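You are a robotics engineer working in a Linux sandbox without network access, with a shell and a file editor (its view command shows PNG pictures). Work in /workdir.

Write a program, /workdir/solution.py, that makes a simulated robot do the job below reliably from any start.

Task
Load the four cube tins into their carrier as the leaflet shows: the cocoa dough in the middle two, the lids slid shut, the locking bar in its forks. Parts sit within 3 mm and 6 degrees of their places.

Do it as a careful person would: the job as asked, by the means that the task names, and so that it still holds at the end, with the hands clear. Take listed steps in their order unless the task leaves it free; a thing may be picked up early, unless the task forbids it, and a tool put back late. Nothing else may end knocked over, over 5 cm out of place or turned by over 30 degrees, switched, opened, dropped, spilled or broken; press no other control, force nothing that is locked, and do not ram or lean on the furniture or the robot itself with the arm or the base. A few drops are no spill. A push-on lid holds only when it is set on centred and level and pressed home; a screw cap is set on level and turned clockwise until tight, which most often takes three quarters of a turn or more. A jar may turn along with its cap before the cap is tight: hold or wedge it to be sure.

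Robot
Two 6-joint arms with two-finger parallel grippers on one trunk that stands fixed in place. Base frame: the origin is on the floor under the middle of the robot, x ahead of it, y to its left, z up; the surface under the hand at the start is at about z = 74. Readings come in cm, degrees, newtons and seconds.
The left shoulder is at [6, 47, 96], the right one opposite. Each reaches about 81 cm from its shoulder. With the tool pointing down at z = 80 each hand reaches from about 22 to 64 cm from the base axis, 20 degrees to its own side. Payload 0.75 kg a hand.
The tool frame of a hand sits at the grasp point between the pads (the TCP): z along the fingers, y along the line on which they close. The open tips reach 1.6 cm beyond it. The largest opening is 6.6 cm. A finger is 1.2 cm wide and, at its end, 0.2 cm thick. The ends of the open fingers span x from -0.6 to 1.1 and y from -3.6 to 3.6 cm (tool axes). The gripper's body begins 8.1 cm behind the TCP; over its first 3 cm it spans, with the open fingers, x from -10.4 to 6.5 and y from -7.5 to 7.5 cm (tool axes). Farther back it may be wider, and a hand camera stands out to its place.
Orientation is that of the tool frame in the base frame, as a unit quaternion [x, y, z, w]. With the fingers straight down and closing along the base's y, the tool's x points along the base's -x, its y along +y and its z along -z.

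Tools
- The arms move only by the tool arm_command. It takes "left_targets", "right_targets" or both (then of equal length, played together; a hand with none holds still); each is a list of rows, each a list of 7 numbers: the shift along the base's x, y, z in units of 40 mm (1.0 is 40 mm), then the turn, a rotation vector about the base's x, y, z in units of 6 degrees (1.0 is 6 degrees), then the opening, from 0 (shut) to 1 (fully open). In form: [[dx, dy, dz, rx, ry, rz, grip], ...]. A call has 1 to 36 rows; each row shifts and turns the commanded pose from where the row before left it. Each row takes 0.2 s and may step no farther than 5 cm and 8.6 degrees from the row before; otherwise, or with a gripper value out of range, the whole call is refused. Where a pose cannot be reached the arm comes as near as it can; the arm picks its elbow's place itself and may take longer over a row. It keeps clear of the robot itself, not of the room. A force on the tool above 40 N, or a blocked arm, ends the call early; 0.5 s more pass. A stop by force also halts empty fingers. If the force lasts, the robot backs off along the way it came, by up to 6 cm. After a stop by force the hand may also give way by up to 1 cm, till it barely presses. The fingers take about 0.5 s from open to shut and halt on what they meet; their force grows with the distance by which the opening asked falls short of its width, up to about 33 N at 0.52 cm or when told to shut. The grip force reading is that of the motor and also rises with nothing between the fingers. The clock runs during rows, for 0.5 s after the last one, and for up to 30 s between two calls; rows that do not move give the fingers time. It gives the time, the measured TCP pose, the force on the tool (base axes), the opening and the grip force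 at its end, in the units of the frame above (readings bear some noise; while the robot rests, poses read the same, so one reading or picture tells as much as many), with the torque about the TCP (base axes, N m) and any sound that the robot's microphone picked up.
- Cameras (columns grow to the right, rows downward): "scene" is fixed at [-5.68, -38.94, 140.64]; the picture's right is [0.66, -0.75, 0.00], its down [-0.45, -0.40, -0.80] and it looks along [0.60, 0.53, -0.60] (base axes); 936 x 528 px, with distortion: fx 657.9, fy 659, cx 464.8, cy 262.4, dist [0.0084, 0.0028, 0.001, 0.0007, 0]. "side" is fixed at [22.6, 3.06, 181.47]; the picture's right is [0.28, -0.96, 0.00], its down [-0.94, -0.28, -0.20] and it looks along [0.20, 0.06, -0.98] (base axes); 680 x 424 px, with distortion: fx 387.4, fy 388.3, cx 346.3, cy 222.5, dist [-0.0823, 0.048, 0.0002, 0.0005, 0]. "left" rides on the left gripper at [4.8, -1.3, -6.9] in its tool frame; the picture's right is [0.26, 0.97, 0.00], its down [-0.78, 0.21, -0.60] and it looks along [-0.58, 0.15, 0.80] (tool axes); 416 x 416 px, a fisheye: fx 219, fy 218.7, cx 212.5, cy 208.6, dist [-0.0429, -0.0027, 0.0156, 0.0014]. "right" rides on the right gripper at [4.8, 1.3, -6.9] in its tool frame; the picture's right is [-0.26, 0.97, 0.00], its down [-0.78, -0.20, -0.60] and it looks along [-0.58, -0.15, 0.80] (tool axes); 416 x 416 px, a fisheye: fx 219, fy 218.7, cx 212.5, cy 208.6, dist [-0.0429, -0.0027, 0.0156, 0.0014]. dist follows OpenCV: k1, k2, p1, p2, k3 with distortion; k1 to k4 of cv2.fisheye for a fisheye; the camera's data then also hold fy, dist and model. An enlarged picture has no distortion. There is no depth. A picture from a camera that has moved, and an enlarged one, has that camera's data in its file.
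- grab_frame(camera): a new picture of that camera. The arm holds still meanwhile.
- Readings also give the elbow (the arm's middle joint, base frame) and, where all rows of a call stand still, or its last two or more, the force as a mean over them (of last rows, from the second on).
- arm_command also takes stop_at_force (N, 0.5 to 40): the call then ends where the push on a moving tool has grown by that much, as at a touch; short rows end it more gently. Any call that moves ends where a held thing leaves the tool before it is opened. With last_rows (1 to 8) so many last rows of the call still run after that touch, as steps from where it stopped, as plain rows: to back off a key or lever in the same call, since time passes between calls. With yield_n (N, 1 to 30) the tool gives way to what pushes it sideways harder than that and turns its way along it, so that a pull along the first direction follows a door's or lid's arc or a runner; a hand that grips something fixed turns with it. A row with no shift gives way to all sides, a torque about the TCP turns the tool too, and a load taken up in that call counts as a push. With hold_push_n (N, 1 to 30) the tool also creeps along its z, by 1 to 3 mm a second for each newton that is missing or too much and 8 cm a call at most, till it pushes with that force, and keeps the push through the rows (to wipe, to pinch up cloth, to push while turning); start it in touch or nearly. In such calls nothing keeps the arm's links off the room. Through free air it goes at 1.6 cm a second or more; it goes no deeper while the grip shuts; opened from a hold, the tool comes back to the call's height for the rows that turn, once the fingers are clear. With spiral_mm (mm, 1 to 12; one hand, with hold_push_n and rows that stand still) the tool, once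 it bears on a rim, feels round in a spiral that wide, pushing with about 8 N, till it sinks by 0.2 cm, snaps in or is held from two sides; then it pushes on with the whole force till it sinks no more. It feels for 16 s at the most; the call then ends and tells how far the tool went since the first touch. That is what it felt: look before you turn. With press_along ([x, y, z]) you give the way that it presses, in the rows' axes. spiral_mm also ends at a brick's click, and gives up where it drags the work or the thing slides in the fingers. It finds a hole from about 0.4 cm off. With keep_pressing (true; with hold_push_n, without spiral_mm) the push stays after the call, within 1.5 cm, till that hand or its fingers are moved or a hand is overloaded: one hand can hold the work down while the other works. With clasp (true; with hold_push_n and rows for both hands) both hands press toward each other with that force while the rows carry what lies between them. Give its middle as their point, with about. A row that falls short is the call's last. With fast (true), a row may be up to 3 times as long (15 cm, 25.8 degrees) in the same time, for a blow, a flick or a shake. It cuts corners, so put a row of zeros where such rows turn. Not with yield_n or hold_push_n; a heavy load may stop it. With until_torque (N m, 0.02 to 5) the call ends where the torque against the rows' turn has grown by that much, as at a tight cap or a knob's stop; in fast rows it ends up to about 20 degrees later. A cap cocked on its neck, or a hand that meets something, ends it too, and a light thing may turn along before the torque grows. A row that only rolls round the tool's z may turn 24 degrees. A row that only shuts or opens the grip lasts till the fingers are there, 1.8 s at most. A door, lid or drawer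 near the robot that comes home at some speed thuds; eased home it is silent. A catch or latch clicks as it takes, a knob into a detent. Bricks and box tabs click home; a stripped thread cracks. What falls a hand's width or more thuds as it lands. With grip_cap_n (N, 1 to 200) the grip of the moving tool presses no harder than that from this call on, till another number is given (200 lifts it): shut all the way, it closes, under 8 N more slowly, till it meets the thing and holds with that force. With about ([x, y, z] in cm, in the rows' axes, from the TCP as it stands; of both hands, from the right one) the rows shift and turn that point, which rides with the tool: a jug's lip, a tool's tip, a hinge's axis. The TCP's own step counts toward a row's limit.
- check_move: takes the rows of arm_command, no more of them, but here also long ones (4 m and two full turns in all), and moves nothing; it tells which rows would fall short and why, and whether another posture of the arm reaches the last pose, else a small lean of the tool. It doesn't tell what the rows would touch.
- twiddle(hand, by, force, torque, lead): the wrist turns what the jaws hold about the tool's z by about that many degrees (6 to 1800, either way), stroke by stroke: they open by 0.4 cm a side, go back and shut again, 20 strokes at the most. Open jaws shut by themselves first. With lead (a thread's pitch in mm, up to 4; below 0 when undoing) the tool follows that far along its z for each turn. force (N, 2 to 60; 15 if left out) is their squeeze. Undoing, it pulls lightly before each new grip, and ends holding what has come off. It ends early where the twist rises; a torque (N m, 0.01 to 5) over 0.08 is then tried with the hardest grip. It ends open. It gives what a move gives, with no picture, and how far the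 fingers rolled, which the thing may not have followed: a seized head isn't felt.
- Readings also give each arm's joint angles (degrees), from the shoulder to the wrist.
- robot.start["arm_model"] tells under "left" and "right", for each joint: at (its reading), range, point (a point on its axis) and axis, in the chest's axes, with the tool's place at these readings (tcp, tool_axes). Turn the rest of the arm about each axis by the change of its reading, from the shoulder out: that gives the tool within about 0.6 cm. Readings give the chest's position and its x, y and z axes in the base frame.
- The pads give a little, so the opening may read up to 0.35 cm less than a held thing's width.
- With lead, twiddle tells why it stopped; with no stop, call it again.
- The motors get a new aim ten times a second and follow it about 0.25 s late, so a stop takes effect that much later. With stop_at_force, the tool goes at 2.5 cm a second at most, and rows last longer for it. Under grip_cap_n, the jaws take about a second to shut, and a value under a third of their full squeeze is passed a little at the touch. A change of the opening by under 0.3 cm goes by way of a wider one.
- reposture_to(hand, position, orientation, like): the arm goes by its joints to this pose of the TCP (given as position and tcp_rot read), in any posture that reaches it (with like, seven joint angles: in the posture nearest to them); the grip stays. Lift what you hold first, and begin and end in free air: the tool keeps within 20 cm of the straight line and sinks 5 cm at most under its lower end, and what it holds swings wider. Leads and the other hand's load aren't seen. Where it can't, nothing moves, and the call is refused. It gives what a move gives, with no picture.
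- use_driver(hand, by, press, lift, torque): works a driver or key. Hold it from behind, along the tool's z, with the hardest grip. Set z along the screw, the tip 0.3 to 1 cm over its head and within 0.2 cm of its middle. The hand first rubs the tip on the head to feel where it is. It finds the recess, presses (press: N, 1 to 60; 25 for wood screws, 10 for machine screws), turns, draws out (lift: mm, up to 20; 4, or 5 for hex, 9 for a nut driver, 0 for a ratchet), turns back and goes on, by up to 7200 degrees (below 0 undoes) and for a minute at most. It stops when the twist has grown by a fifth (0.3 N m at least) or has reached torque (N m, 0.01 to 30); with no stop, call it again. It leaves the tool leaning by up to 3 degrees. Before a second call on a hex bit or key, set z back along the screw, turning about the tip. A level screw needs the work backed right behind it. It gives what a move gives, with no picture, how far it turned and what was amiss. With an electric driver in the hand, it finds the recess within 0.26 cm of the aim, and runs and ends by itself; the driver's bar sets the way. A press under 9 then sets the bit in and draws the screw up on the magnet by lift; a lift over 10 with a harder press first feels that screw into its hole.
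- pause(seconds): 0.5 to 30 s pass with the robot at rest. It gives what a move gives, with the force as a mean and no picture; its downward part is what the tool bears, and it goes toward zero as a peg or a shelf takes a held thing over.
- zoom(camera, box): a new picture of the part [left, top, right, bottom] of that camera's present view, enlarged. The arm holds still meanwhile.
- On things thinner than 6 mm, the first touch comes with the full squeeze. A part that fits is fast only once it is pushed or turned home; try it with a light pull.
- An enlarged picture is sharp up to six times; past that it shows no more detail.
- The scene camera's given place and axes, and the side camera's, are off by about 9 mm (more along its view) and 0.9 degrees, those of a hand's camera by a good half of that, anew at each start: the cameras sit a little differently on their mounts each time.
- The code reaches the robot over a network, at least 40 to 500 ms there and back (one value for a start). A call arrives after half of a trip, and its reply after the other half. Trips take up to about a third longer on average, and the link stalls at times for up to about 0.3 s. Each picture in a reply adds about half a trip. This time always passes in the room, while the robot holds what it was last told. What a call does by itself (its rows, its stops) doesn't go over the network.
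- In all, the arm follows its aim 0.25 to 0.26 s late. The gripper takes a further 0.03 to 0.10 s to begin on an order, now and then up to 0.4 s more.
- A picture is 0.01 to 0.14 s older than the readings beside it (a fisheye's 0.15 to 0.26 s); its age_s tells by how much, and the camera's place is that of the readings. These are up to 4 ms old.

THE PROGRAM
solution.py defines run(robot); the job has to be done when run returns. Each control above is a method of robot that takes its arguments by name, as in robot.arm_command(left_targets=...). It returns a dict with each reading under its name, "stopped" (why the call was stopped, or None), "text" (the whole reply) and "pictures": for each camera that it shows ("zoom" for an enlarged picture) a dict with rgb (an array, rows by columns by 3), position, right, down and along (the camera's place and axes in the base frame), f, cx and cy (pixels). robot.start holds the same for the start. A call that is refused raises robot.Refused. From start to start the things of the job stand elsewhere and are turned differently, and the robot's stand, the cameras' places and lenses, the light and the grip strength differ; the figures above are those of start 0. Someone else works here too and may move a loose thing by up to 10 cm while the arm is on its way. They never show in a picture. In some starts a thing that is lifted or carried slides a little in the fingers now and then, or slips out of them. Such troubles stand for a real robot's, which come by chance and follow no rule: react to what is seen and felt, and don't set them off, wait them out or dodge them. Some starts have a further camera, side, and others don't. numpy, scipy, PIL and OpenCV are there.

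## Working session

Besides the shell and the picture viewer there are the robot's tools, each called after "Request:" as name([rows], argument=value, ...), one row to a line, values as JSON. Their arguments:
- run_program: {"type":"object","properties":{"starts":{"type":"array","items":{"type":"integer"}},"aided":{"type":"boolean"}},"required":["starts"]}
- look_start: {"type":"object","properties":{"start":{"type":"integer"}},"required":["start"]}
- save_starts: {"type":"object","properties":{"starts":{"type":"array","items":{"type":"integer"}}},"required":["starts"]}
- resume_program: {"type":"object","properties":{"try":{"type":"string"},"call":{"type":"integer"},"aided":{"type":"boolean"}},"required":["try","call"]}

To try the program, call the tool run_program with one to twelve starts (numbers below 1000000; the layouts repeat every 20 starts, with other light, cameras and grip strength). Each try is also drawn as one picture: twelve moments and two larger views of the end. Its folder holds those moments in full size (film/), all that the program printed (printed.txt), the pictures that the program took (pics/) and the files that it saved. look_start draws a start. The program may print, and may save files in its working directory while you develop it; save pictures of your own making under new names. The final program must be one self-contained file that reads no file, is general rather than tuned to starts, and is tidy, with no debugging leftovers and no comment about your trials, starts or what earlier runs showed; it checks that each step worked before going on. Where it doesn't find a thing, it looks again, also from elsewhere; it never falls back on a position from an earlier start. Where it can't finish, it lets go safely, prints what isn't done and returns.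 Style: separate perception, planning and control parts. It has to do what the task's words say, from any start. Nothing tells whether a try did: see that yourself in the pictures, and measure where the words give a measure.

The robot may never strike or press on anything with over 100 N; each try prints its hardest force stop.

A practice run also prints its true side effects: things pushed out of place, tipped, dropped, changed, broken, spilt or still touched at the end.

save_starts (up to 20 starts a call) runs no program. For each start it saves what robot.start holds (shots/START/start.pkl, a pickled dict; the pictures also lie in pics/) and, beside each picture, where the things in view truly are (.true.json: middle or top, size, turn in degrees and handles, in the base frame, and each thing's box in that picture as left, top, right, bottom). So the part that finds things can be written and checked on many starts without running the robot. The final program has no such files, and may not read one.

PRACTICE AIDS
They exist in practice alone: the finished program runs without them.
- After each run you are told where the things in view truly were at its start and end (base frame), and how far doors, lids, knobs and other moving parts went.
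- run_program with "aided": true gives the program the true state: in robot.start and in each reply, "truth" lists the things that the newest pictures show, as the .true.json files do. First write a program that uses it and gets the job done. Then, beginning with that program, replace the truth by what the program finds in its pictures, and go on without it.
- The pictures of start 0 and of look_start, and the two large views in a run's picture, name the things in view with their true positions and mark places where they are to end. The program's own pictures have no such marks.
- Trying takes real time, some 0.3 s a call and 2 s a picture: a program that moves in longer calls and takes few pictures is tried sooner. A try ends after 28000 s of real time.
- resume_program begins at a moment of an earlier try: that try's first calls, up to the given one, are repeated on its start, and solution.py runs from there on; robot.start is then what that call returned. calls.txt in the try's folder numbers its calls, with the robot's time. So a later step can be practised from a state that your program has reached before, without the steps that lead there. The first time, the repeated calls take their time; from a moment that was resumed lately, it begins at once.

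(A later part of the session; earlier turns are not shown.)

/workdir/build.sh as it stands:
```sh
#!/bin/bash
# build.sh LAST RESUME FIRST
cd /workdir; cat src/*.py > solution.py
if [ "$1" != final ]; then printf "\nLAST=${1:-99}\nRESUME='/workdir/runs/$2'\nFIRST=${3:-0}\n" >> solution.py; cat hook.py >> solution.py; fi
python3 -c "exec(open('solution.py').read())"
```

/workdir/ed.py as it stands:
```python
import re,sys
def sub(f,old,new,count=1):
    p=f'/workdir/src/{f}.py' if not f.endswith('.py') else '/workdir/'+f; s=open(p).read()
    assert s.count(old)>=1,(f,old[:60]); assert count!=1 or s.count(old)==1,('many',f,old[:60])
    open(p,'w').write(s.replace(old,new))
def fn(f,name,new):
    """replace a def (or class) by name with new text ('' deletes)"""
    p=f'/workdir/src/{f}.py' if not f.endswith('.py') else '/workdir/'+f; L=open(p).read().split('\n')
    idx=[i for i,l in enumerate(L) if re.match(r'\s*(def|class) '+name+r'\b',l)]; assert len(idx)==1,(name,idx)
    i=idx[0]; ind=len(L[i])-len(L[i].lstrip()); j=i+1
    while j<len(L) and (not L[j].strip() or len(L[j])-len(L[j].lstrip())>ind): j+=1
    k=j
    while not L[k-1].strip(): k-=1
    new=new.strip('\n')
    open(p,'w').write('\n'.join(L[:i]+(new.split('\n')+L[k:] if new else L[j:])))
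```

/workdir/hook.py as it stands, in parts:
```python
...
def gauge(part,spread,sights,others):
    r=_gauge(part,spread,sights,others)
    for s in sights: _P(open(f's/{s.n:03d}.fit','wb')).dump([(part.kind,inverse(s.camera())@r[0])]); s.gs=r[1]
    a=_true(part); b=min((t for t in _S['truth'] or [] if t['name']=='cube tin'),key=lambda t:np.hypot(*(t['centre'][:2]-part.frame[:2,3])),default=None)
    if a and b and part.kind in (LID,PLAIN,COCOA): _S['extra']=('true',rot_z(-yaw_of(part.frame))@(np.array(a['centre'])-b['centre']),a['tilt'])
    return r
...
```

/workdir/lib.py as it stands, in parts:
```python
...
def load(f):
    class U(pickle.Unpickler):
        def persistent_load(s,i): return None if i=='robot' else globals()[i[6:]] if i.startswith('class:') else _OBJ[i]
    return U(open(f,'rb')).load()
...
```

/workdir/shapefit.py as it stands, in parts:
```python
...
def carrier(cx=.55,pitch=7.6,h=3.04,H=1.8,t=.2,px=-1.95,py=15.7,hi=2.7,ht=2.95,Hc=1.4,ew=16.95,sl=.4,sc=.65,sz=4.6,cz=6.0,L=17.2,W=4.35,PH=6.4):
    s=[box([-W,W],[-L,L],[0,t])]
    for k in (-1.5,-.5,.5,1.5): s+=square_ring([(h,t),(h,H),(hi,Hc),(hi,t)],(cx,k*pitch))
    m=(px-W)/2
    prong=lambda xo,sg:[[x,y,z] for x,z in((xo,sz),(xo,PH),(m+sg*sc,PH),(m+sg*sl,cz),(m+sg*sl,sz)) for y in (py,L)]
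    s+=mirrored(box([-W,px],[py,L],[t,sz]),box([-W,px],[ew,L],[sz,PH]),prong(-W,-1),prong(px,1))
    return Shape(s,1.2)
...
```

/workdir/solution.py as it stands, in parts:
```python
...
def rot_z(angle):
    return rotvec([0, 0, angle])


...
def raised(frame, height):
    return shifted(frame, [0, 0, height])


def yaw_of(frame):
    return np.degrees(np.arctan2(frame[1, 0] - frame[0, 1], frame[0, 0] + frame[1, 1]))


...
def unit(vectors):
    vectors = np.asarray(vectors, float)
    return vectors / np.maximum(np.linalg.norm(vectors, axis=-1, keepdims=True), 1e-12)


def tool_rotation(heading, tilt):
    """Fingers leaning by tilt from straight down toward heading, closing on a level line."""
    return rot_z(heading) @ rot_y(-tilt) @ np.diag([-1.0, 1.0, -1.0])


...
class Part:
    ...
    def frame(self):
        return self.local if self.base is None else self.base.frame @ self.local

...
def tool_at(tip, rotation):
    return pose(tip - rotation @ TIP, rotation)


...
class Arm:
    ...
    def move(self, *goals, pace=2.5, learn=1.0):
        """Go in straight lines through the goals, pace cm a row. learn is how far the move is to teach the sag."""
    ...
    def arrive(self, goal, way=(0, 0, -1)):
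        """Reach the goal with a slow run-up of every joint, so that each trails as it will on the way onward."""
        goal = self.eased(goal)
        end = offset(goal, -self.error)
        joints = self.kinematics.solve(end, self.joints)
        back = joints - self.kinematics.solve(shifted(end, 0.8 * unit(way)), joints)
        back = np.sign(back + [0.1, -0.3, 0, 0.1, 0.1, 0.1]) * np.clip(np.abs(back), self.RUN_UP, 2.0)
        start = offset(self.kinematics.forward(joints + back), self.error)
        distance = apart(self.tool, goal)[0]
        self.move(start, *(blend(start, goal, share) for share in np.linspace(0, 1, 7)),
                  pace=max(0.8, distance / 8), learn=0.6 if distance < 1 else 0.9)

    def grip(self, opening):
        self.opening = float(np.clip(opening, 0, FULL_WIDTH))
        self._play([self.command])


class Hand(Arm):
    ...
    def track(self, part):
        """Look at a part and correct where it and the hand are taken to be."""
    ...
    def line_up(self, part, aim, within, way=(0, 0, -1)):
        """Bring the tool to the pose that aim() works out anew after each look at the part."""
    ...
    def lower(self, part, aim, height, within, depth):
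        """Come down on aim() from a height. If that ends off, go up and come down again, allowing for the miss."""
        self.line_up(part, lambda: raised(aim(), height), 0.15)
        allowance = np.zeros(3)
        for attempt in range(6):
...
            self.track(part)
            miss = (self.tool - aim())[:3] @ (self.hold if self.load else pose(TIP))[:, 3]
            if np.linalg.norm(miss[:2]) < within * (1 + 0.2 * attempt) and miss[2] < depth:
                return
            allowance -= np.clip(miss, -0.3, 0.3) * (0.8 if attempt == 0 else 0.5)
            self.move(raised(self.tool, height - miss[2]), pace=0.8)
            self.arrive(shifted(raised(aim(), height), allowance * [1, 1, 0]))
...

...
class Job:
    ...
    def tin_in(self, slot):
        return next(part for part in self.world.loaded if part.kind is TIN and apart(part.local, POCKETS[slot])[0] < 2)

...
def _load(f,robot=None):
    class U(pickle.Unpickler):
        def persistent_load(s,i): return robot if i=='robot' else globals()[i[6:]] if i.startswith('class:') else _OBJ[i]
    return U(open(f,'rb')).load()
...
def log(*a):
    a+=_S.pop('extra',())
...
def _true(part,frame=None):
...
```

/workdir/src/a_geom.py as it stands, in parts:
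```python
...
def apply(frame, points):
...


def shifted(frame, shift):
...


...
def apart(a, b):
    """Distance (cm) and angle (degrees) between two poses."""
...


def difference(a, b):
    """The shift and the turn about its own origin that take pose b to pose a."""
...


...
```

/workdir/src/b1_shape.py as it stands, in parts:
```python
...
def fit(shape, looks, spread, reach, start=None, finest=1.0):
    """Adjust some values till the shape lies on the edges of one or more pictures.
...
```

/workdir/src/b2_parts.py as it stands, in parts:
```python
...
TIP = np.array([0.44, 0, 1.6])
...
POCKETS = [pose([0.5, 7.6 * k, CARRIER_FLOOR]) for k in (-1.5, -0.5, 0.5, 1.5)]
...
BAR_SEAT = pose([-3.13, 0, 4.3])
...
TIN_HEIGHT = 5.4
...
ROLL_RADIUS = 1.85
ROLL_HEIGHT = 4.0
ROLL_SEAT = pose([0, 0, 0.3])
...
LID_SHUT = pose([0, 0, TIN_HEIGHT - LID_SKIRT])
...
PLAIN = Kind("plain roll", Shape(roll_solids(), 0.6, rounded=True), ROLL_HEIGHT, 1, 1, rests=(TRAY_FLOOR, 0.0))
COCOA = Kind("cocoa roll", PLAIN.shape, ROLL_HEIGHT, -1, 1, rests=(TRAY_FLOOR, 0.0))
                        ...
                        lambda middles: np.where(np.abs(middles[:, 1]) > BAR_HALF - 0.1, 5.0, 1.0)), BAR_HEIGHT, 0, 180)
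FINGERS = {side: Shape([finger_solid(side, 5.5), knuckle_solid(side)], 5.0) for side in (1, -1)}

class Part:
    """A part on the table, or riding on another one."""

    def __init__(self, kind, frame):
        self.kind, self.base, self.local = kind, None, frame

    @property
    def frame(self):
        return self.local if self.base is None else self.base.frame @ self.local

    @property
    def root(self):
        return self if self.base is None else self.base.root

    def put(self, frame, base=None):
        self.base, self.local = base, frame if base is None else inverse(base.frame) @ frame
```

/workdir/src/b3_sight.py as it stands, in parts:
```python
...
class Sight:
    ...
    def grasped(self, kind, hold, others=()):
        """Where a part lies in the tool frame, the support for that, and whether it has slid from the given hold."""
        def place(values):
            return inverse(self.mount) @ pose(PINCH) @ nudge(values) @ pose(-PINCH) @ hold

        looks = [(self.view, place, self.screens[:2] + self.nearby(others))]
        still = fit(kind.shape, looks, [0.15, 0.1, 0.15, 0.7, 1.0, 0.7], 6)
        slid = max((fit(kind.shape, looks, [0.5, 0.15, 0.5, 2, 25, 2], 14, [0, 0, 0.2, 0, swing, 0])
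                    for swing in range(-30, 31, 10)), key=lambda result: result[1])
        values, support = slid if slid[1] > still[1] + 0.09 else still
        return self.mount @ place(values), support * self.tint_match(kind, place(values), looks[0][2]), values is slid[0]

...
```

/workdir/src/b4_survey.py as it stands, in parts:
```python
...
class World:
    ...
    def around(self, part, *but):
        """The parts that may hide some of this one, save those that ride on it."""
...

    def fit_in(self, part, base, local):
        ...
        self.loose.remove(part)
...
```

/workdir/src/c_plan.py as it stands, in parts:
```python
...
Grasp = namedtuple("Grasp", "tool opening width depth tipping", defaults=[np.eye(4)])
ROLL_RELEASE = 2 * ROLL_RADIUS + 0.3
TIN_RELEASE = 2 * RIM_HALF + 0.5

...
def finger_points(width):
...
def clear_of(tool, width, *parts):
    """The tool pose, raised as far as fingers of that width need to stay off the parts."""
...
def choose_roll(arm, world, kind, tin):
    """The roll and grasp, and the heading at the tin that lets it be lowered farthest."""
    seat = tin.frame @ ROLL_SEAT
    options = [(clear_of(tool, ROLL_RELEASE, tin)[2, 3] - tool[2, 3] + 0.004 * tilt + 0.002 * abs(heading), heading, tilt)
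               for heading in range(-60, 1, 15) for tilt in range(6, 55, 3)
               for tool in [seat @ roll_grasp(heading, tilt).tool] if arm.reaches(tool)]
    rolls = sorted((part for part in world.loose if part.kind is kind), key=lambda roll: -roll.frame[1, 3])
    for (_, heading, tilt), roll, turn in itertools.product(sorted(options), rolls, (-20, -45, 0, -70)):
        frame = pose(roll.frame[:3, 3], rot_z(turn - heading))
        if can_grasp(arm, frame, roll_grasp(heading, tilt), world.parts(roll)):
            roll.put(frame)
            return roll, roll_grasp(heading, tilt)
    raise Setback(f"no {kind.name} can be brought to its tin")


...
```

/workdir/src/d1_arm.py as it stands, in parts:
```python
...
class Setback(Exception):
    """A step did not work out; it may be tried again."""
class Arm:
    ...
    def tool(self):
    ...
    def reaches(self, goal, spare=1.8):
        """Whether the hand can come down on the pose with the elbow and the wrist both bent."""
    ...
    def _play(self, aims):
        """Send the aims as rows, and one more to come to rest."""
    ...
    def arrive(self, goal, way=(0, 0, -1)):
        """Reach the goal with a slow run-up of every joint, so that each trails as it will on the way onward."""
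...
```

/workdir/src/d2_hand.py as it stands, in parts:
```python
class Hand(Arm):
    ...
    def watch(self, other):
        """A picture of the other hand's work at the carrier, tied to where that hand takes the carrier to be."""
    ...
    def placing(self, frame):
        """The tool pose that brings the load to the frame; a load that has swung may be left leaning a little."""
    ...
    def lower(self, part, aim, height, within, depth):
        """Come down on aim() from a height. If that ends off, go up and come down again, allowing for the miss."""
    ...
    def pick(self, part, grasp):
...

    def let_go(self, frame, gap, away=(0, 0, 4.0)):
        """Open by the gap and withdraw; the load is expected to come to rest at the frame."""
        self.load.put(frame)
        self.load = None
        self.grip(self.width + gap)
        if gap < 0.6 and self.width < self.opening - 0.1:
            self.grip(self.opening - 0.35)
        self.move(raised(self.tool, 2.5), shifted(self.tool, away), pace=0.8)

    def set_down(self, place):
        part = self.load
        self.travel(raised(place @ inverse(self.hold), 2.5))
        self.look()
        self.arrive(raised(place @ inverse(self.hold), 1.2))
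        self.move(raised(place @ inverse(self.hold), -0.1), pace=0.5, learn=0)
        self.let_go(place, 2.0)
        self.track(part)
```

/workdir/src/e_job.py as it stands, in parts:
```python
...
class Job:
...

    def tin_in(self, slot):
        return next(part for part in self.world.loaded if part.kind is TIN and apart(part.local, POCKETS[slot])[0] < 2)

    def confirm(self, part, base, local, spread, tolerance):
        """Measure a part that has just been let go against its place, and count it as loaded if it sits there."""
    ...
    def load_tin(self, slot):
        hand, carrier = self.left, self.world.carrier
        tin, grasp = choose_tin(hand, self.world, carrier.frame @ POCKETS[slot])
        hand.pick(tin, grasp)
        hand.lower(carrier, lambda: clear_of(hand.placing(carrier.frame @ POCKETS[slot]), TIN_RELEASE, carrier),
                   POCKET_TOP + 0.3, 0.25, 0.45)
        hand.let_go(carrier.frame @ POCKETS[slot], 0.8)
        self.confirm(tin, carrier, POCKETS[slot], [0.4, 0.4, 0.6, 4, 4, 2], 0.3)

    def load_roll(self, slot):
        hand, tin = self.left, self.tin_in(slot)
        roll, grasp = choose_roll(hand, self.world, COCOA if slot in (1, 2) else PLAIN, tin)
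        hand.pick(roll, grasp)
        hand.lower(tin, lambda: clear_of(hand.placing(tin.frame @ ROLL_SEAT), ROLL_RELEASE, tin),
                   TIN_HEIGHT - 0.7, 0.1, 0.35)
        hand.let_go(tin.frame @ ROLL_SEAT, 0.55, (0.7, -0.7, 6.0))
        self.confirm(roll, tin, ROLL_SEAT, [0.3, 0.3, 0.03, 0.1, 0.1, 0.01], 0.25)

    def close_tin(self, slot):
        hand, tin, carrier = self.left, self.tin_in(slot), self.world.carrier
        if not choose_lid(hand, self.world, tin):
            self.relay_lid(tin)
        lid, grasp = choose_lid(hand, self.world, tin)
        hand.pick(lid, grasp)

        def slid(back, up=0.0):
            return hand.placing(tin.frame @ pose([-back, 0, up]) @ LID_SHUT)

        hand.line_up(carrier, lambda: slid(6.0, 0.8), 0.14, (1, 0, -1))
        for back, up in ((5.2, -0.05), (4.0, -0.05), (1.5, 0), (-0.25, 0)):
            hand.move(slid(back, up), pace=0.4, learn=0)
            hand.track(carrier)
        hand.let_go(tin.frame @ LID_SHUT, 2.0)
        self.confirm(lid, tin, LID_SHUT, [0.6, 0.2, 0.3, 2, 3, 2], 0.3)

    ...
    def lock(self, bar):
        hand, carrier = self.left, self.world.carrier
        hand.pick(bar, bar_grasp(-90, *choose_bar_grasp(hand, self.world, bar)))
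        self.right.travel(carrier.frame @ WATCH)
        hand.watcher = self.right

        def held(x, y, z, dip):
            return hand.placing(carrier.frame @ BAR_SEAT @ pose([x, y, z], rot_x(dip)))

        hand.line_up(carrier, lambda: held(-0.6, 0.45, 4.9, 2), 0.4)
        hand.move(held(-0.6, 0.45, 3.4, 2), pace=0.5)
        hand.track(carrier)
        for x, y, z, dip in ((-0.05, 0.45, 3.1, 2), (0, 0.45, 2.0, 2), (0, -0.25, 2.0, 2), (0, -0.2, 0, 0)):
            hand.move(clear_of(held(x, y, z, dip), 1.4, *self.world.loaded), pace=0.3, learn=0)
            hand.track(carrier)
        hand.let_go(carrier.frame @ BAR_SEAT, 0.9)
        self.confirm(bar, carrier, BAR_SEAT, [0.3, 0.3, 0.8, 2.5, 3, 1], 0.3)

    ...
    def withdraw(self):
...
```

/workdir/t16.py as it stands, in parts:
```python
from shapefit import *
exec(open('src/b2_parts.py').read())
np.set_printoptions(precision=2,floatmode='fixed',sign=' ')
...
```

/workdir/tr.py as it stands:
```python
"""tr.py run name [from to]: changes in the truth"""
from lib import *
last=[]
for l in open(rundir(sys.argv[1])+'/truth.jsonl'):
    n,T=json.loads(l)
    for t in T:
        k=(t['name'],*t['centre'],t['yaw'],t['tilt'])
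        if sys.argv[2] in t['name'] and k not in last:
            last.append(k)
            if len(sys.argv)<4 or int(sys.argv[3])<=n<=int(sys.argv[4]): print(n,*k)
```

```bash
cd /workdir && ./lg 024 133 142; ./lg 020_start1 303 317 | cut -c1-120; python3 tr.py 020_start1 cocoa 297 320; tail -4 runs/024*/calls.txt | cut -c1-250;  sed -n 308,313p runs/020_start1/calls.txt | cut -c1-250; RAW=1 SC=1.2 C=3 python3 v.py 020_start1 308 311 317
```

```text
024_start1
[134] l grip 5.2 -> 5.22
[136] l plain roll .74 tip [.41 .30 7.24]
[138] l plain roll .75 tip [.03 -.03 5.32]
[140] l plain roll .75 tip [.03 .15 3.00]
[141] l grip .0 -> 3.46
[142] STOPPED stopped in row 4 (left hand): the held thing left the tool; the commanded pose is now the measured one
[142] EXC [('pick', 1293), ('move', 1144), ('_play', 1128)] Setback('the left arm was stopped: stopped in row 4 (left hand): the held thing left the tool; the commanded pose is now the measured one')
020_start1
[304] l cocoa roll .86 tip [.22 -.10 4.93]
[306] l cocoa roll .85 tip [.00 .05 4.86]
[308] l cocoa roll .79 tip [.10 -.21 3.08]
[309] l grip .0 -> 3.4
[312] STOPPED stopped in row 12 (left hand): the held thing left the tool; the commanded pose is now the measured one
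[312] SETBACK the left arm was stopped: stopped in row 12 (left hand): the held thing left the tool; the commanded pose 
[315] r grip 6.6 -> 6.6
[317] HOLD cocoa roll dtip [-.48 .41 .31] turn [.03 -34.57 .08] .22
[317] EXC [('withdraw', 1430), ('set_down', 1297), ('g', 1505), ('look', 1185)] Setback('the cocoa roll slipped out of t
311 frozen cocoa dough roll 43.1 4.4 78.2 39.0 1
317 frozen cocoa dough roll 48.7 8.0 76.0 27.0 0
139 175.3 s arm_command
140 175.4 s grab_frame
141 177.3 s arm_command
142 179.5 s arm_command
308 532.6 s grab_frame
309 534.5 s arm_command
310 535.9 s arm_command
311 536.0 s grab_frame
312 539.4 s arm_command
313 540.4 s arm_command
```

View /workdir/pics/a.png

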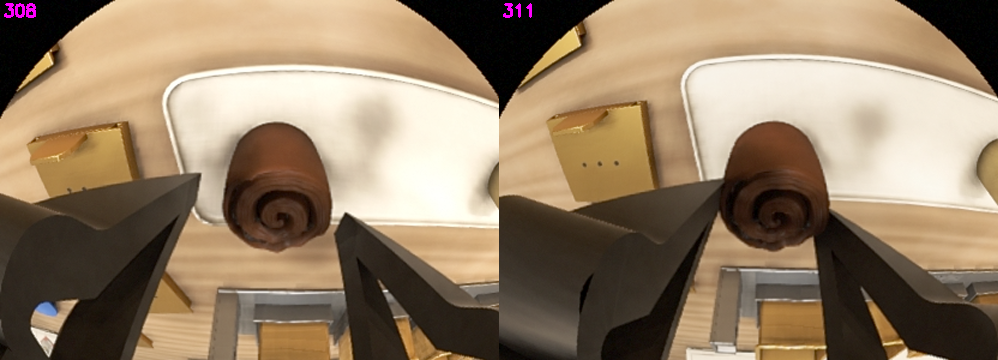

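```bash
cd /workdir && ./build.sh 99 020_start1/state137.pkl && cat >> solution.py <<'E'

def _work(job):
    h=job.left; W=job.world; d=_load('/workdir/runs/023_start1/s/247.pkl',h.robot); h.__dict__.update(d['hand']); W.carrier,W.loaded,W.loose=d['parts']
    h.grip(0)
    for slot,tilt,press in ((3,6,.5),(3,6,.9),(2,6,.5),(1,15,.5),(0,30,.5)):
        tin=job.tin_in(slot); roll=next(p for p in W.loaded if p.base is tin)
        def tr(): a=_true(roll); return rot_z(-yaw_of(tin.frame))@(np.array(a['centre'])-_true(tin)['centre'])*[1,1,0],a['tilt'],_true(tin)['centre'][:2],_true(tin)['tilt']
        o=tr()[0]; u=unit(o); s=o+1.0*u
        at=lambda p,z: tin.frame@tool_at(p+[0,0,4.3+z+.48*np.sin(np.radians(tilt))],tool_rotation(-45,tilt))
        h.line_up(tin,lambda: at(s,1.6),.2); log('BEFORE',*tr())
        h.move(at(s,-press),pace=.3,learn=0); h.track(tin); log('PRESS',*tr())
        for k in (.3,.6):
            h.move(at(s-k*u,-press),pace=.1,learn=0); h.track(tin); log('DRAG',k,*tr())
        h.move(raised(h.tool,5),pace=.5); h.track(tin); log('AFTER',*tr())
Job.work=_work
E
```

```text
(no output)
```

Request:
resume_program(try="023_start1", call=247, aided=true)

```text
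start 1: the program ran to its end; ended at 395 s after 1 calls; force stops 0; side effects: none; picture: runs/025_start1/film.png
truly, at the start (base frame, cm): tin carrier middle [58.7, 17.1, 77.2], turned -93.0 degrees; cube tin middle [40.3, 35.2, 76.7], turned -90.0 degrees; frozen plain dough roll middle [42.8, 25.5, 76.4], turned -90.0 degrees; sliding lid middle [42.9, -5.3, 75.4], turned -99.0 degrees; cube tin middle [34.1, 43.2, 76.7], turned -86.0 degrees; frozen cocoa dough roll middle [42.7, 11.5, 76.4], turned -20.0 degrees; sliding lid middle [33.4, -7.4, 75.4], turned -86.0 degrees; cube tin middle [59.2, 39.2, 76.7], turned -90.0 degrees; frozen cocoa dough roll middle [42.7, 4.5, 76.4], turned 50.0 degrees; sliding lid middle [54.0, -6.4, 75.4], turned -81.0 degrees; cube tin middle [47.9, 43.5, 76.7], turned -99.0 degrees; frozen plain dough roll middle [42.8, 18.5, 76.4], turned 120.0 degrees; sliding lid middle [65.7, -15.6, 75.4], turned -86.0 degrees; locking bar middle [69.1, 15.2, 74.8], turned -85.0 degrees; dough tray middle [42.8, 15.0, 74.4], turned -90.0 degrees; valve cage middle [46.5, -28.5, 75.5], turned -90.0 degrees
truly, at the end (base frame, cm): tin carrier middle [58.7, 17.0, 77.2], turned -93.0 degrees; cube tin middle [59.0, 13.2, 77.1], turned -93.0 degrees; frozen plain dough roll middle [58.5, 5.8, 76.7], turned -140.0 degrees; sliding lid middle [42.9, -5.3, 75.4], turned -99.0 degrees; cube tin middle [58.6, 5.7, 77.1], turned -93.0 degrees; frozen cocoa dough roll middle [59.0, 13.3, 76.7], turned -50.0 degrees; sliding lid middle [33.4, -7.4, 75.4], turned -86.0 degrees; cube tin middle [59.7, 28.4, 77.1], turned -93.0 degrees; frozen cocoa dough roll middle [59.3, 21.0, 76.7], turned 21.0 degrees; sliding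 lid middle [54.0, -6.4, 75.4], turned -81.0 degrees; cube tin middle [59.3, 20.8, 77.1], turned -93.0 degrees; frozen plain dough roll middle [59.3, 28.2, 76.7], turned 89.0 degrees; sliding lid middle [65.7, -15.6, 75.4], turned -86.0 degrees; locking bar middle [54.6, 45.9, 74.8], turned -100.0 degrees; dough tray middle [42.8, 15.0, 74.4], turned -90.0 degrees; leaflet middle [83.0, 12.2, 87.3], turned -87.0 degrees
```

```bash
cd /workdir && ./lg 025 0 999 | grep -A1 -B1 'BEF\|PRE\|DRA' | grep -v '^--'
```

```text
(no output)
```

```bash
cd /workdir && cat runs/025*/log.txt runs/025*/printed.txt; ./lg 023 222 247 | cut -c1-130
```

```text
[138] l grip 0.0 -> 0.02
[138] EXC [] StopIteration()

023_start1
[222] l plain roll .75 tip [.03 .02 5.13]
[224] l plain roll .71 tip [-.01 .28 3.06]
[225] l grip .0 -> 3.42
[229] l tin .75 load [-.08 -.26 8.63 -.58 -.74 .43] .68 true [-.09 -.20 8.70] 2
[231] l tin .77 load [-.30 -.15 6.23 -.27 .63 -.10] .73 true [-.29 -.21 6.30] 1
[233] l tin .76 load [-.07 -.11 6.07 .01 -.07 .35] .71 true [.00 -.10 6.10] 2
[235] l tin .76 load [-.10 .23 1.15 .61 .82 .01] .61 true [-.01 .20 1.20] 1
[239] l tin .74 load [-.14 .07 2.00 -.03 -.36 .04] .67 true [-.10 -.00 2.00] 2
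[243] l tin .76 load [-.06 -.16 1.82 -.28 .34 -.03] .68 true [.01 -.20 1.80] 2
[244] l grip 3.99 -> 3.99
[245] DROP 6 2 [.30 -.10 -1.50] 0 [.00 .00 .00] [-.03 .12 -.18]
[247] l tin .75 tip [.06 .21 9.97]
[247] CONFIRM plain roll [.29 -.23 .00 .00 .00 .00] .79 true [.31 -.29 -.40] 0
[247] == end 394.0 287
```

```bash
cd /workdir && sed -i 's/roll=next(p for p in W.loaded if p.base is tin)/roll=Part(COCOA if slot in (1,2) else PLAIN,tin.frame)/' solution.py && python3 - <<'E'
from ed import *
sub('d1_arm','learn=0.6 if distance < 1 else 0.9','learn=0.6 if distance < 1 else 1.0')
sub('d2_hand','self.move(raised(self.tool, height - miss[2]), pace=0.8)','self.move(raised(self.tool, height - miss[2]), pace=0.8, learn=0)')
E
```

```text
(no output)
```

Request:
resume_program(try="023_start1", call=247, aided=true)

```text
start 1: the program ran to its end; ended at 395 s after 1 calls; force stops 0; side effects: none; picture: runs/026_start1/film.png
truly, at the start (base frame, cm): tin carrier middle [58.7, 17.1, 77.2], turned -93.0 degrees; cube tin middle [40.3, 35.2, 76.7], turned -90.0 degrees; frozen plain dough roll middle [42.8, 25.5, 76.4], turned -90.0 degrees; sliding lid middle [42.9, -5.3, 75.4], turned -99.0 degrees; cube tin middle [34.1, 43.2, 76.7], turned -86.0 degrees; frozen cocoa dough roll middle [42.7, 11.5, 76.4], turned -20.0 degrees; sliding lid middle [33.4, -7.4, 75.4], turned -86.0 degrees; cube tin middle [59.2, 39.2, 76.7], turned -90.0 degrees; frozen cocoa dough roll middle [42.7, 4.5, 76.4], turned 50.0 degrees; sliding lid middle [54.0, -6.4, 75.4], turned -81.0 degrees; cube tin middle [47.9, 43.5, 76.7], turned -99.0 degrees; frozen plain dough roll middle [42.8, 18.5, 76.4], turned 120.0 degrees; sliding lid middle [65.7, -15.6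, 75.4], turned -86.0 degrees; locking bar middle [69.1, 15.2, 74.8], turned -85.0 degrees; dough tray middle [42.8, 15.0, 74.4], turned -90.0 degrees; valve cage middle [46.5, -28.5, 75.5], turned -90.0 degrees
truly, at the end (base frame, cm): tin carrier middle [58.7, 17.0, 77.2], turned -93.0 degrees; cube tin middle [59.0, 13.2, 77.1], turned -93.0 degrees; frozen plain dough roll middle [58.5, 5.8, 76.7], turned -140.0 degrees; sliding lid middle [42.9, -5.3, 75.4], turned -99.0 degrees; cube tin middle [58.6, 5.7, 77.1], turned -93.0 degrees; frozen cocoa dough roll middle [59.0, 13.3, 76.7], turned -50.0 degrees; sliding lid middle [33.4, -7.4, 75.4], turned -86.0 degrees; cube tin middle [59.7, 28.4, 77.1], turned -93.0 degrees; frozen cocoa dough roll middle [59.3, 21.0, 76.7], turned 21.0 degrees; sliding lid middle [54.0, -6.4, 75.4], turned -81.0 degrees; cube tin middle [59.3, 20.8, 77.1], turned -93.0 degrees; frozen plain dough roll middle [59.3, 28.2, 76.7], turned 89.0 degrees; sliding lid middle [65.7, -15.6, 75.4], turned -86.0 degrees; locking bar middle [54.6, 45.9, 74.8], turned -100.0 degrees; dough tray middle [42.8, 15.0, 74.4], turned -90.0 degrees; leaflet middle [83.0, 12.2, 87.3], turned -87.0 degrees
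'NoneType' object is not subscriptable
```

```bash
cd /workdir && ./lg 026 0 999 | grep -B1 'BEF\|PRE\|DRA\|AFT\|EXC' | grep -v '^--'
```

```text
[138] l grip .0 -> .01
[138] EXC [('tr', 1569)] TypeError("'NoneType' object is not subscriptable")
```

```bash
cd /workdir && sed -i 's/^    h.grip(0)$/    h.grip(0); h.look()/' solution.py
```

```text
(no output)
```

Request:
resume_program(try="023_start1", call=247, aided=true)

```text
start 1: the program ran to its end; ended at 495 s after 70 calls; force stops 0; side effects: none; picture: runs/027_start1/film.png
truly, at the start (base frame, cm): tin carrier middle [58.7, 17.1, 77.2], turned -93.0 degrees; cube tin middle [40.3, 35.2, 76.7], turned -90.0 degrees; frozen plain dough roll middle [42.8, 25.5, 76.4], turned -90.0 degrees; sliding lid middle [42.9, -5.3, 75.4], turned -99.0 degrees; cube tin middle [34.1, 43.2, 76.7], turned -86.0 degrees; frozen cocoa dough roll middle [42.7, 11.5, 76.4], turned -20.0 degrees; sliding lid middle [33.4, -7.4, 75.4], turned -86.0 degrees; cube tin middle [59.2, 39.2, 76.7], turned -90.0 degrees; frozen cocoa dough roll middle [42.7, 4.5, 76.4], turned 50.0 degrees; sliding lid middle [54.0, -6.4, 75.4], turned -81.0 degrees; cube tin middle [47.9, 43.5, 76.7], turned -99.0 degrees; frozen plain dough roll middle [42.8, 18.5, 76.4], turned 120.0 degrees; sliding lid middle [65.7, -15.6, 75.4], turned -86.0 degrees; locking bar middle [69.1, 15.2, 74.8], turned -85.0 degrees; dough tray middle [42.8, 15.0, 74.4], turned -90.0 degrees; valve cage middle [46.5, -28.5, 75.5], turned -90.0 degrees
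truly, at the end (base frame, cm): tin carrier middle [58.7, 17.0, 77.2], turned -93.0 degrees; cube tin middle [59.0, 13.2, 77.1], turned -93.0 degrees; frozen plain dough roll middle [58.8, 5.6, 76.7], turned -141.0 degrees; sliding lid middle [42.9, -5.3, 75.4], turned -99.0 degrees; cube tin middle [58.7, 5.6, 77.1], turned -93.0 degrees; frozen cocoa dough roll middle [59.3, 13.2, 76.7], turned -52.0 degrees; sliding lid middle [33.4, -7.4, 75.4], turned -86.0 degrees; cube tin middle [59.8, 28.4, 77.1], turned -93.0 degrees; frozen cocoa dough roll middle [59.9, 20.7, 76.7], turned 21.0 degrees; sliding lid middle [54.0, -6.4, 75.4], turned -81.0 degrees; cube tin middle [59.5, 20.8, 77.1], turned -93.0 degrees; frozen plain dough roll middle [60.2, 28.1, 76.7], turned 88.0 degrees; sliding lid middle [65.7, -15.6, 75.4], turned -86.0 degrees; locking bar middle [54.6, 45.9, 74.8], turned -100.0 degrees; dough tray middle [42.8, 15.0, 74.4], turned -90.0 degrees; leaflet middle [83.0, 12.2, 87.3], turned -87.0 degrees
```

```bash
cd /workdir && ./lg 027 0 999 | grep -B1 'BEF\|PRE\|DRA\|AFT\|EXC' | grep -v '^--'
```

```text
[145] l tin .76 tip [-1.27 -.81 6.03]
[145] BEFORE [-.39 -.22 -.00] 0 [59.7, 28.4] 0
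[147] l tin .70 tip [-1.14 -.71 4.26]
[147] PRESS [-.39 -.22 -.00] 0 [59.8, 28.4] 0
[149] l tin .69 tip [-.61 -.70 4.21]
[149] DRAG .3 [.11 -.29 -.00] 0 [59.8, 28.4] 0
[151] l tin .71 tip [-.43 -.70 4.25]
[151] DRAG .6 [.21 -.29 -.00] 0 [59.8, 28.4] 0
[153] l tin .74 tip [-.09 -.66 9.13]
[153] AFTER [.21 -.29 -.00] 0 [59.8, 28.4] 0
[159] l tin .72 tip [.61 -1.16 5.69]
[159] BEFORE [.21 -.29 -.00] 0 [59.8, 28.4] 0
[161] l tin .71 tip [.86 -1.14 4.33]
[161] PRESS [.31 -.29 -.00] 1 [59.8, 28.4] 0
[163] l tin .70 tip [.94 -1.14 4.33]
[163] DRAG .3 [.41 -.28 -.00] 0 [59.8, 28.4] 0
[165] l tin .71 tip [.92 -1.12 4.34]
[165] DRAG .6 [.41 -.28 -.00] 0 [59.8, 28.4] 0
[167] l tin .70 tip [1.23 -1.18 9.20]
[167] AFTER [.41 -.28 -.00] 0 [59.8, 28.4] 0
[171] l tin .71 tip [-.70 1.08 6.08]
[171] BEFORE [-.11 .20 -.00] 0 [59.4, 20.8] 0
[173] l tin .71 tip [-.50 1.13 4.24]
[173] PRESS [-.10 .10 -.00] 0 [59.5, 20.8] 0
[175] l tin .68 tip [-.04 .90 4.23]
[175] DRAG .3 [.20 .01 -.00] 0 [59.5, 20.8] 0
[177] l tin .69 tip [.17 .80 4.23]
[177] DRAG .6 [.30 -.09 -.00] 0 [59.5, 20.8] 0
[179] l tin .70 tip [.47 .64 8.92]
[179] AFTER [.40 -.08 -.00] 0 [59.5, 20.8] 0
[185] l tin .71 tip [-.14 1.04 5.99]
[185] BEFORE [-.00 .10 -.00] 0 [59.0, 13.2] 0
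[187] l tin .65 tip [.15 1.13 4.31]
[187] PRESS [.10 .10 -.00] 0 [59.0, 13.2] 0
[189] l tin .66 tip [.51 1.05 4.35]
[189] DRAG .3 [.30 .01 -.00] 0 [59.0, 13.2] 0
[191] l tin .66 tip [.72 .87 4.35]
[191] DRAG .6 [.30 .01 -.00] 0 [59.0, 13.2] 0
[193] l tin .68 tip [.94 .73 9.19]
[193] AFTER [.30 .01 -.00] 0 [59.0, 13.2] 0
[199] l tin .67 tip [-.64 1.21 6.18]
[199] BEFORE [-.11 .19 -.00] 0 [58.6, 5.6] 0
[201] l tin .66 tip [-.31 .94 4.54]
[201] PRESS [-.11 .20 -.00] 0 [58.6, 5.6] 0
[203] l tin .64 tip [-.08 .77 4.47]
[203] DRAG .3 [-.10 .10 -.00] 0 [58.7, 5.6] 0
[205] l tin .63 tip [.21 .59 4.49]
[205] DRAG .6 [.10 .00 -.00] 0 [58.7, 5.6] 0
[207] l tin .70 tip [.27 .40 9.04]
[207] AFTER [.10 .00 -.00] 0 [58.7, 5.6] 0
```

```bash
cd /workdir && python3 - <<'E'
from ed import *
sub('b3_sight','still = fit(kind.shape, looks, [0.15, 0.1, 0.15, 0.7, 1.0, 0.7], 6)','still = fit(kind.shape, looks, [0.15, 0.1, 0.15] + ([0.1] * 3 if kind in ROLLS else [0.7, 1.0, 0.7]), 6)')
sub('b2_parts','FINGERS = {','ROLLS = (PLAIN, COCOA, COCOA, PLAIN)\nFINGERS = {')
sub('b2_parts','''    """A part on the table, or riding on another one."""
''','''    """A part on the table, or riding on a base: local is where it is on that, seat where it belongs."""

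    seat = None
''')
fn('b4_survey','fit_in','''    def fit_in(self, part, base, seat):
        part.base, part.local, part.seat = base, seat, seat
        self.forget(part)
        self.loaded.append(part)

    def forget(self, part):
        self.loaded, self.loose = ([other for other in parts if other is not part] for parts in (self.loaded, self.loose))''')
fn('d2_hand','lower','''    def lower(self, part, aim, height, within, depth, focus=(0, 0, 0)):
        """Come down on aim() from a height. If that ends off, go up and come down again, allowing for the miss.

        The miss is that of the fingertips, or of the load's point focus.
        """
        self.line_up(part, lambda: raised(aim(), height), 0.18)
        allowance = np.zeros(3)
        for attempt in range(6):
            self.move(shifted(aim(), allowance), pace=0.5, learn=0)
            self.track(part)
            miss = apply(self.tool - aim(), apply(self.hold, focus) if self.load else TIP)
            if np.linalg.norm(miss[:2]) < within * (1 + 0.2 * attempt) and miss[2] < depth:
                return
            allowance -= np.clip(miss, -0.3, 0.3) * (0.8 if attempt == 0 else 0.5)
            self.move(raised(self.tool, height - miss[2]), pace=0.8, learn=0)
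            self.arrive(shifted(raised(aim(), height), allowance * [1, 1, 0]))
        raise Setback(f"the {self.side} hand does not come down true on the {part.kind.name}")

    def drag(self, shift):
        """Inch the fingertips sideways while they bear on something."""
        goal = apply(self.tool, TIP) + shift
        for _ in range(25):
            miss = (goal - apply(self.tool, TIP)) * [1, 1, 0]
            if np.linalg.norm(miss) < 0.06:
                return
            self._play([shifted(self.command, np.clip(0.6 * miss, -0.15, 0.15))])''')
fn('e_job','tin_in','''    def tin_in(self, slot):
        return next(part for part in self.world.loaded if apart(part.seat, POCKETS[slot])[0] < 0.1)''')
fn('e_job','confirm','''    def confirm(self, part, spread):
        """Measure how a part sits that has just been let go."""
        sights = [self.left.track(part)]
        if self.left.watcher:
            sights.append(self.left.watcher.watch(self.left))
        frame, support = gauge(part, spread, sights, self.world.around(part))
        part.put(frame, part.base)
        log("CONFIRM", part.kind.name, difference(part.local, part.seat), support)

    def seat(self, base, seat, gap, away=(0, 0, 4.0)):
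        self.world.fit_in(self.left.load, base, seat)
        self.left.let_go(gap, away)''')
sub('e_job','''        hand.let_go(carrier.frame @ POCKETS[slot], 0.8)
        self.confirm(tin, carrier, POCKETS[slot], [0.4, 0.4, 0.6, 4, 4, 2], 0.3)''','''        self.seat(carrier, POCKETS[slot], 0.8)
        self.confirm(tin, [0.4, 0.4, 0.6, 4, 4, 2])
        tin.local = tin.seat''')
fn('e_job','load_roll','''    def load_roll(self, slot):
        hand, tin = self.left, self.tin_in(slot)
        roll, grasp = choose_roll(hand, self.world, ROLLS[slot], tin)
        hand.pick(roll, grasp)
        hand.lower(tin, lambda: clear_of(hand.placing(tin.frame @ ROLL_SEAT), ROLL_RELEASE, tin),
                   TIN_HEIGHT - 0.7, 0.12, 0.6, ROLL_LANDING)
        self.seat(tin, ROLL_SEAT, 0.55, (0.7, -0.7, 6.0))
        for _ in range(4):
            self.confirm(roll, [0.3, 0.3, 0.03, 0.1, 0.1, 0.01])
            if apart(roll.local, roll.seat)[0] < 0.2:
                return
            self.centre_roll(roll, grasp)

    def centre_roll(self, roll, grasp):
        """Draw a roll to the middle of its tin with the shut fingertips on its top."""
        hand = self.left
        lowest = apply(tool_at(np.zeros(3), grasp.tool[:3, :3]), finger_points(0))[:, 2].min()
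        touch = tool_at([0, 0, ROLL_HEIGHT - lowest], grasp.tool[:3, :3])
        hand.grip(0)
        hand.line_up(roll, lambda: raised(roll.frame @ touch, 1.3), 0.25)
        hand.move(raised(roll.frame @ touch, -0.4), pace=0.3, learn=0)
        hand.track(roll)
        hand.drag(difference(roll.base.frame @ roll.seat, roll.frame)[:3])
        hand.track(roll)
        hand.move(raised(hand.tool, 2.5), shifted(hand.tool, (0.7, -0.7, 6.0)), pace=2.6)''')
sub('c_plan','TIN_RELEASE =','ROLL_LANDING = (0, 0, -2.9)  # a roll that lands leaning comes to rest over this point of its axis\nTIN_RELEASE =')
sub('c_plan','ROLL_RELEASE = 2 * ROLL_RADIUS + 0.3','ROLL_RELEASE = 2 * ROLL_RADIUS + 0.5')
sub('c_plan','if arm.reaches(tool)]','if arm.reaches(tool, 2.5)]')
sub('e_job','''        hand.let_go(tin.frame @ LID_SHUT, 2.0)
        self.confirm(lid, tin, LID_SHUT, [0.6, 0.2, 0.3, 2, 3, 2], 0.3)''','''        self.seat(tin, LID_SHUT, 2.0)
        self.confirm(lid, [0.6, 0.2, 0.3, 2, 3, 2])
        lid.local = lid.seat''')
sub('e_job','''        hand.let_go(carrier.frame @ BAR_SEAT, 0.9)
        self.confirm(bar, carrier, BAR_SEAT, [0.3, 0.3, 0.8, 2.5, 3, 1], 0.3)''','''        self.seat(carrier, BAR_SEAT, 0.9)
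        self.confirm(bar, [0.3, 0.3, 0.8, 2.5, 3, 1])''')
sub('d2_hand','''    def let_go(self, frame, gap, away=(0, 0, 4.0)):
        """Open by the gap and withdraw; the load is expected to come to rest at the frame."""
        self.load.put(frame)
''','''    def let_go(self, gap, away=(0, 0, 4.0)):
        """Open by the gap and withdraw."""
''')
sub('d2_hand','self.let_go(place, 2.0)','part.put(place)\n        self.let_go(2.0)')
E
./build.sh 99
```

```text
(no output)
```

Request:
run_program(starts=[2,3,4], aided=true)

```text
start 2: the program ran to its end; ended at 941 s after 582 calls; force stops 0; side effects: none; picture: runs/028_start2/film.png
truly, at the start (base frame, cm): tin carrier middle [57.6, 17.1, 77.2], turned -98.0 degrees; cube tin middle [43.0, 39.6, 76.7], turned -119.0 degrees; frozen plain dough roll middle [44.8, 29.1, 76.4], turned -97.0 degrees; sliding lid middle [42.1, -1.3, 75.4], turned -93.0 degrees; cube tin middle [39.8, 50.1, 76.7], turned -54.0 degrees; frozen cocoa dough roll middle [43.1, 15.2, 76.4], turned -27.0 degrees; sliding lid middle [38.9, -16.7, 75.4], turned -88.0 degrees; cube tin middle [65.0, 45.0, 76.7], turned -110.0 degrees; frozen cocoa dough roll middle [42.2, 8.3, 76.4], turned 43.0 degrees; sliding lid middle [54.0, -6.7, 75.4], turned -98.0 degrees; cube tin middle [56.2, 44.0, 76.7], turned -88.0 degrees; frozen plain dough roll middle [43.9, 22.1, 76.4], turned 113.0 degrees; sliding lid middle [65.7, -14.7, 75.4], turned -112.0 degrees; locking bar middle [71.0, 22.9, 74.8], turned -95.0 degrees; dough tray middle [43.5, 18.7, 74.4], turned -97.0 degrees; valve cage middle [46.5, -28.5, 75.5], turned -90.0 degrees
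truly, at the end (base frame, cm): tin carrier middle [58.1, 16.8, 77.2], turned -98.0 degrees; cube tin middle [58.2, 13.0, 77.1], turned -98.0 degrees; frozen plain dough roll middle [57.3, 5.4, 76.7], turned -129.0 degrees; sliding lid middle [57.0, 5.3, 80.5], turned -98.0 degrees; cube tin middle [57.1, 5.4, 77.1], turned -98.0 degrees; frozen cocoa dough roll middle [58.2, 13.0, 76.7], turned -60.0 degrees; sliding lid middle [58.0, 13.0, 80.5], turned -98.0 degrees; cube tin middle [60.4, 27.9, 77.1], turned -98.0 degrees; sliding lid middle [59.2, 20.4, 80.5], turned -98.0 degrees; cube tin middle [59.3, 20.4, 77.1], turned -98.0 degrees; frozen plain dough roll middle [60.3, 27.8, 76.7], turned 80.0 degrees; sliding lid middle [60.3, 27.9, 80.5], turned -98.0 degrees; locking bar middle [55.2, 18.6, 78.3], turned -99.0 degrees; valve cage middle [46.5, -28.5, 75.5], turned -90.0 degrees; filling spout middle [45.9, -40.7, 76.7], turned -90.0 degrees; valve ball middle [48.5, -36.1, 75.5], turned -90.0 degrees

start 3: the program ran to its end; ended at 941 s after 572 calls; force stops 0; side effects: none; picture: runs/028_start3/film.png
truly, at the start (base frame, cm): tin carrier middle [60.1, 17.8, 77.2], turned -92.0 degrees; cube tin middle [42.3, 39.4, 76.7], turned -87.0 degrees; frozen plain dough roll middle [44.5, 29.6, 76.4], turned -91.0 degrees; sliding lid middle [46.5, -6.1, 75.4], turned -94.0 degrees; cube tin middle [42.9, 52.2, 76.7], turned -97.0 degrees; frozen cocoa dough roll middle [44.3, 15.6, 76.4], turned -21.0 degrees; sliding lid middle [41.6, -16.0, 75.4], turned -57.0 degrees; cube tin middle [65.0, 44.5, 76.7], turned -75.0 degrees; frozen cocoa dough roll middle [44.2, 8.6, 76.4], turned 49.0 degrees; sliding lid middle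 [59.7, -6.0, 75.4], turned -120.0 degrees; cube tin middle [62.3, 53.9, 76.7], turned -90.0 degrees; frozen plain dough roll middle [44.4, 22.6, 76.4], turned 119.0 degrees; sliding lid middle [55.6, -17.4, 75.4], turned -112.0 degrees; locking bar middle [68.3, 19.8, 74.8], turned -87.0 degrees; valve cage middle [46.5, -28.5, 75.5], turned -90.0 degrees; valve ball middle [48.5, -36.1, 75.5], turned -90.0 degrees
truly, at the end (base frame, cm): tin carrier middle [60.3, 17.6, 77.2], turned -92.0 degrees; cube tin middle [60.8, 13.7, 77.1], turned -92.0 degrees; frozen plain dough roll middle [60.5, 6.2, 76.7], turned -93.0 degrees; sliding lid middle [60.4, 6.2, 80.5], turned -92.0 degrees; cube tin middle [61.1, 21.4, 77.1], turned -92.0 degrees; frozen cocoa dough roll middle [60.9, 13.6, 76.7], turned -48.0 degrees; sliding lid middle [60.7, 13.7, 80.5], turned -92.0 degrees; cube tin middle [61.3, 28.9, 77.1], turned -92.0 degrees; frozen cocoa dough roll middle [61.1, 21.4, 76.7], turned 24.0 degrees; sliding lid middle [61.0, 21.5, 80.5], turned -92.0 degrees; cube tin middle [60.5, 6.1, 77.1], turned -92.0 degrees; frozen plain dough roll middle [61.3, 29.0, 76.7], turned 92.0 degrees; sliding lid middle [61.2, 28.9, 80.5], turned -92.0 degrees; locking bar middle [57.2, 17.6, 81.4], turned -93.0 degrees; valve cage middle [46.5, -28.5, 75.5], turned -90.0 degrees; filling spout middle [45.9, -40.7, 76.7], turned -90.0 degrees

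start 4: the program ran to its end; ended at 124 s after 56 calls; force stops 0; side effects: none; picture: runs/028_start4/film.png
truly, at the start (base frame, cm): tin carrier middle [62.6, 16.8, 77.2], turned -89.0 degrees; cube tin middle [41.7, 39.1, 76.7], turned -106.0 degrees; frozen plain dough roll middle [49.0, 27.9, 76.4], turned -110.0 degrees; sliding lid middle [45.8, -5.2, 75.4], turned -119.0 degrees; cube tin middle [40.5, 50.9, 76.7], turned -123.0 degrees; frozen cocoa dough roll middle [44.3, 14.7, 76.4], turned -40.0 degrees; sliding lid middle [46.4, -16.0, 75.4], turned -68.0 degrees; cube tin middle [50.6, 39.2, 76.7], turned -88.0 degrees; frozen cocoa dough roll middle [41.9, 8.1, 76.4], turned 30.0 degrees; sliding lid middle [58.0, -5.7, 75.4], turned -94.0 degrees; cube tin middle [64.7, 48.3, 76.7], turned -54.0 degrees; frozen plain dough roll middle [46.6, 21.3, 76.4], turned 100.0 degrees; sliding lid middle [62.8, -16.8, 75.4], turned -113.0 degrees; locking bar middle [69.8, 24.3, 74.8], turned -88.0 degrees; dough tray middle [45.4, 18.0, 74.4], turned -110.0 degrees; valve cage middle [46.5, -28.5, 75.5], turned -90.0 degrees
truly, at the end (base frame, cm): tin carrier middle [62.6, 16.8, 77.2], turned -89.0 degrees; cube tin middle [41.7, 39.1, 76.7], turned -106.0 degrees; frozen plain dough roll middle [49.0, 27.9, 76.4], turned -110.0 degrees; sliding lid middle [45.8, -5.2, 75.4], turned -119.0 degrees; cube tin middle [20.9, 43.2, 76.7], turned -3.0 degrees; frozen cocoa dough roll middle [44.3, 14.7, 76.4], turned -40.0 degrees; sliding lid middle [46.4, -16.0, 75.4], turned -68.0 degrees; cube tin middle [50.6, 39.2, 76.7], turned -88.0 degrees; frozen cocoa dough roll middle [41.9, 8.1, 76.4], turned 30.0 degrees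; sliding lid middle [58.0, -5.7, 75.4], turned -94.0 degrees; cube tin middle [64.7, 48.3, 76.7], turned -54.0 degrees; frozen plain dough roll middle [46.6, 21.3, 76.4], turned 100.0 degrees; sliding lid middle [62.8, -16.8, 75.4], turned -113.0 degrees; locking bar middle [55.9, 52.3, 74.8], turned -90.0 degrees; valve cage middle [46.5, -28.5, 75.5], turned -90.0 degrees; filling spout middle [45.9, -40.7, 76.7], turned -90.0 degrees
the tin slipped out of the fingers
```

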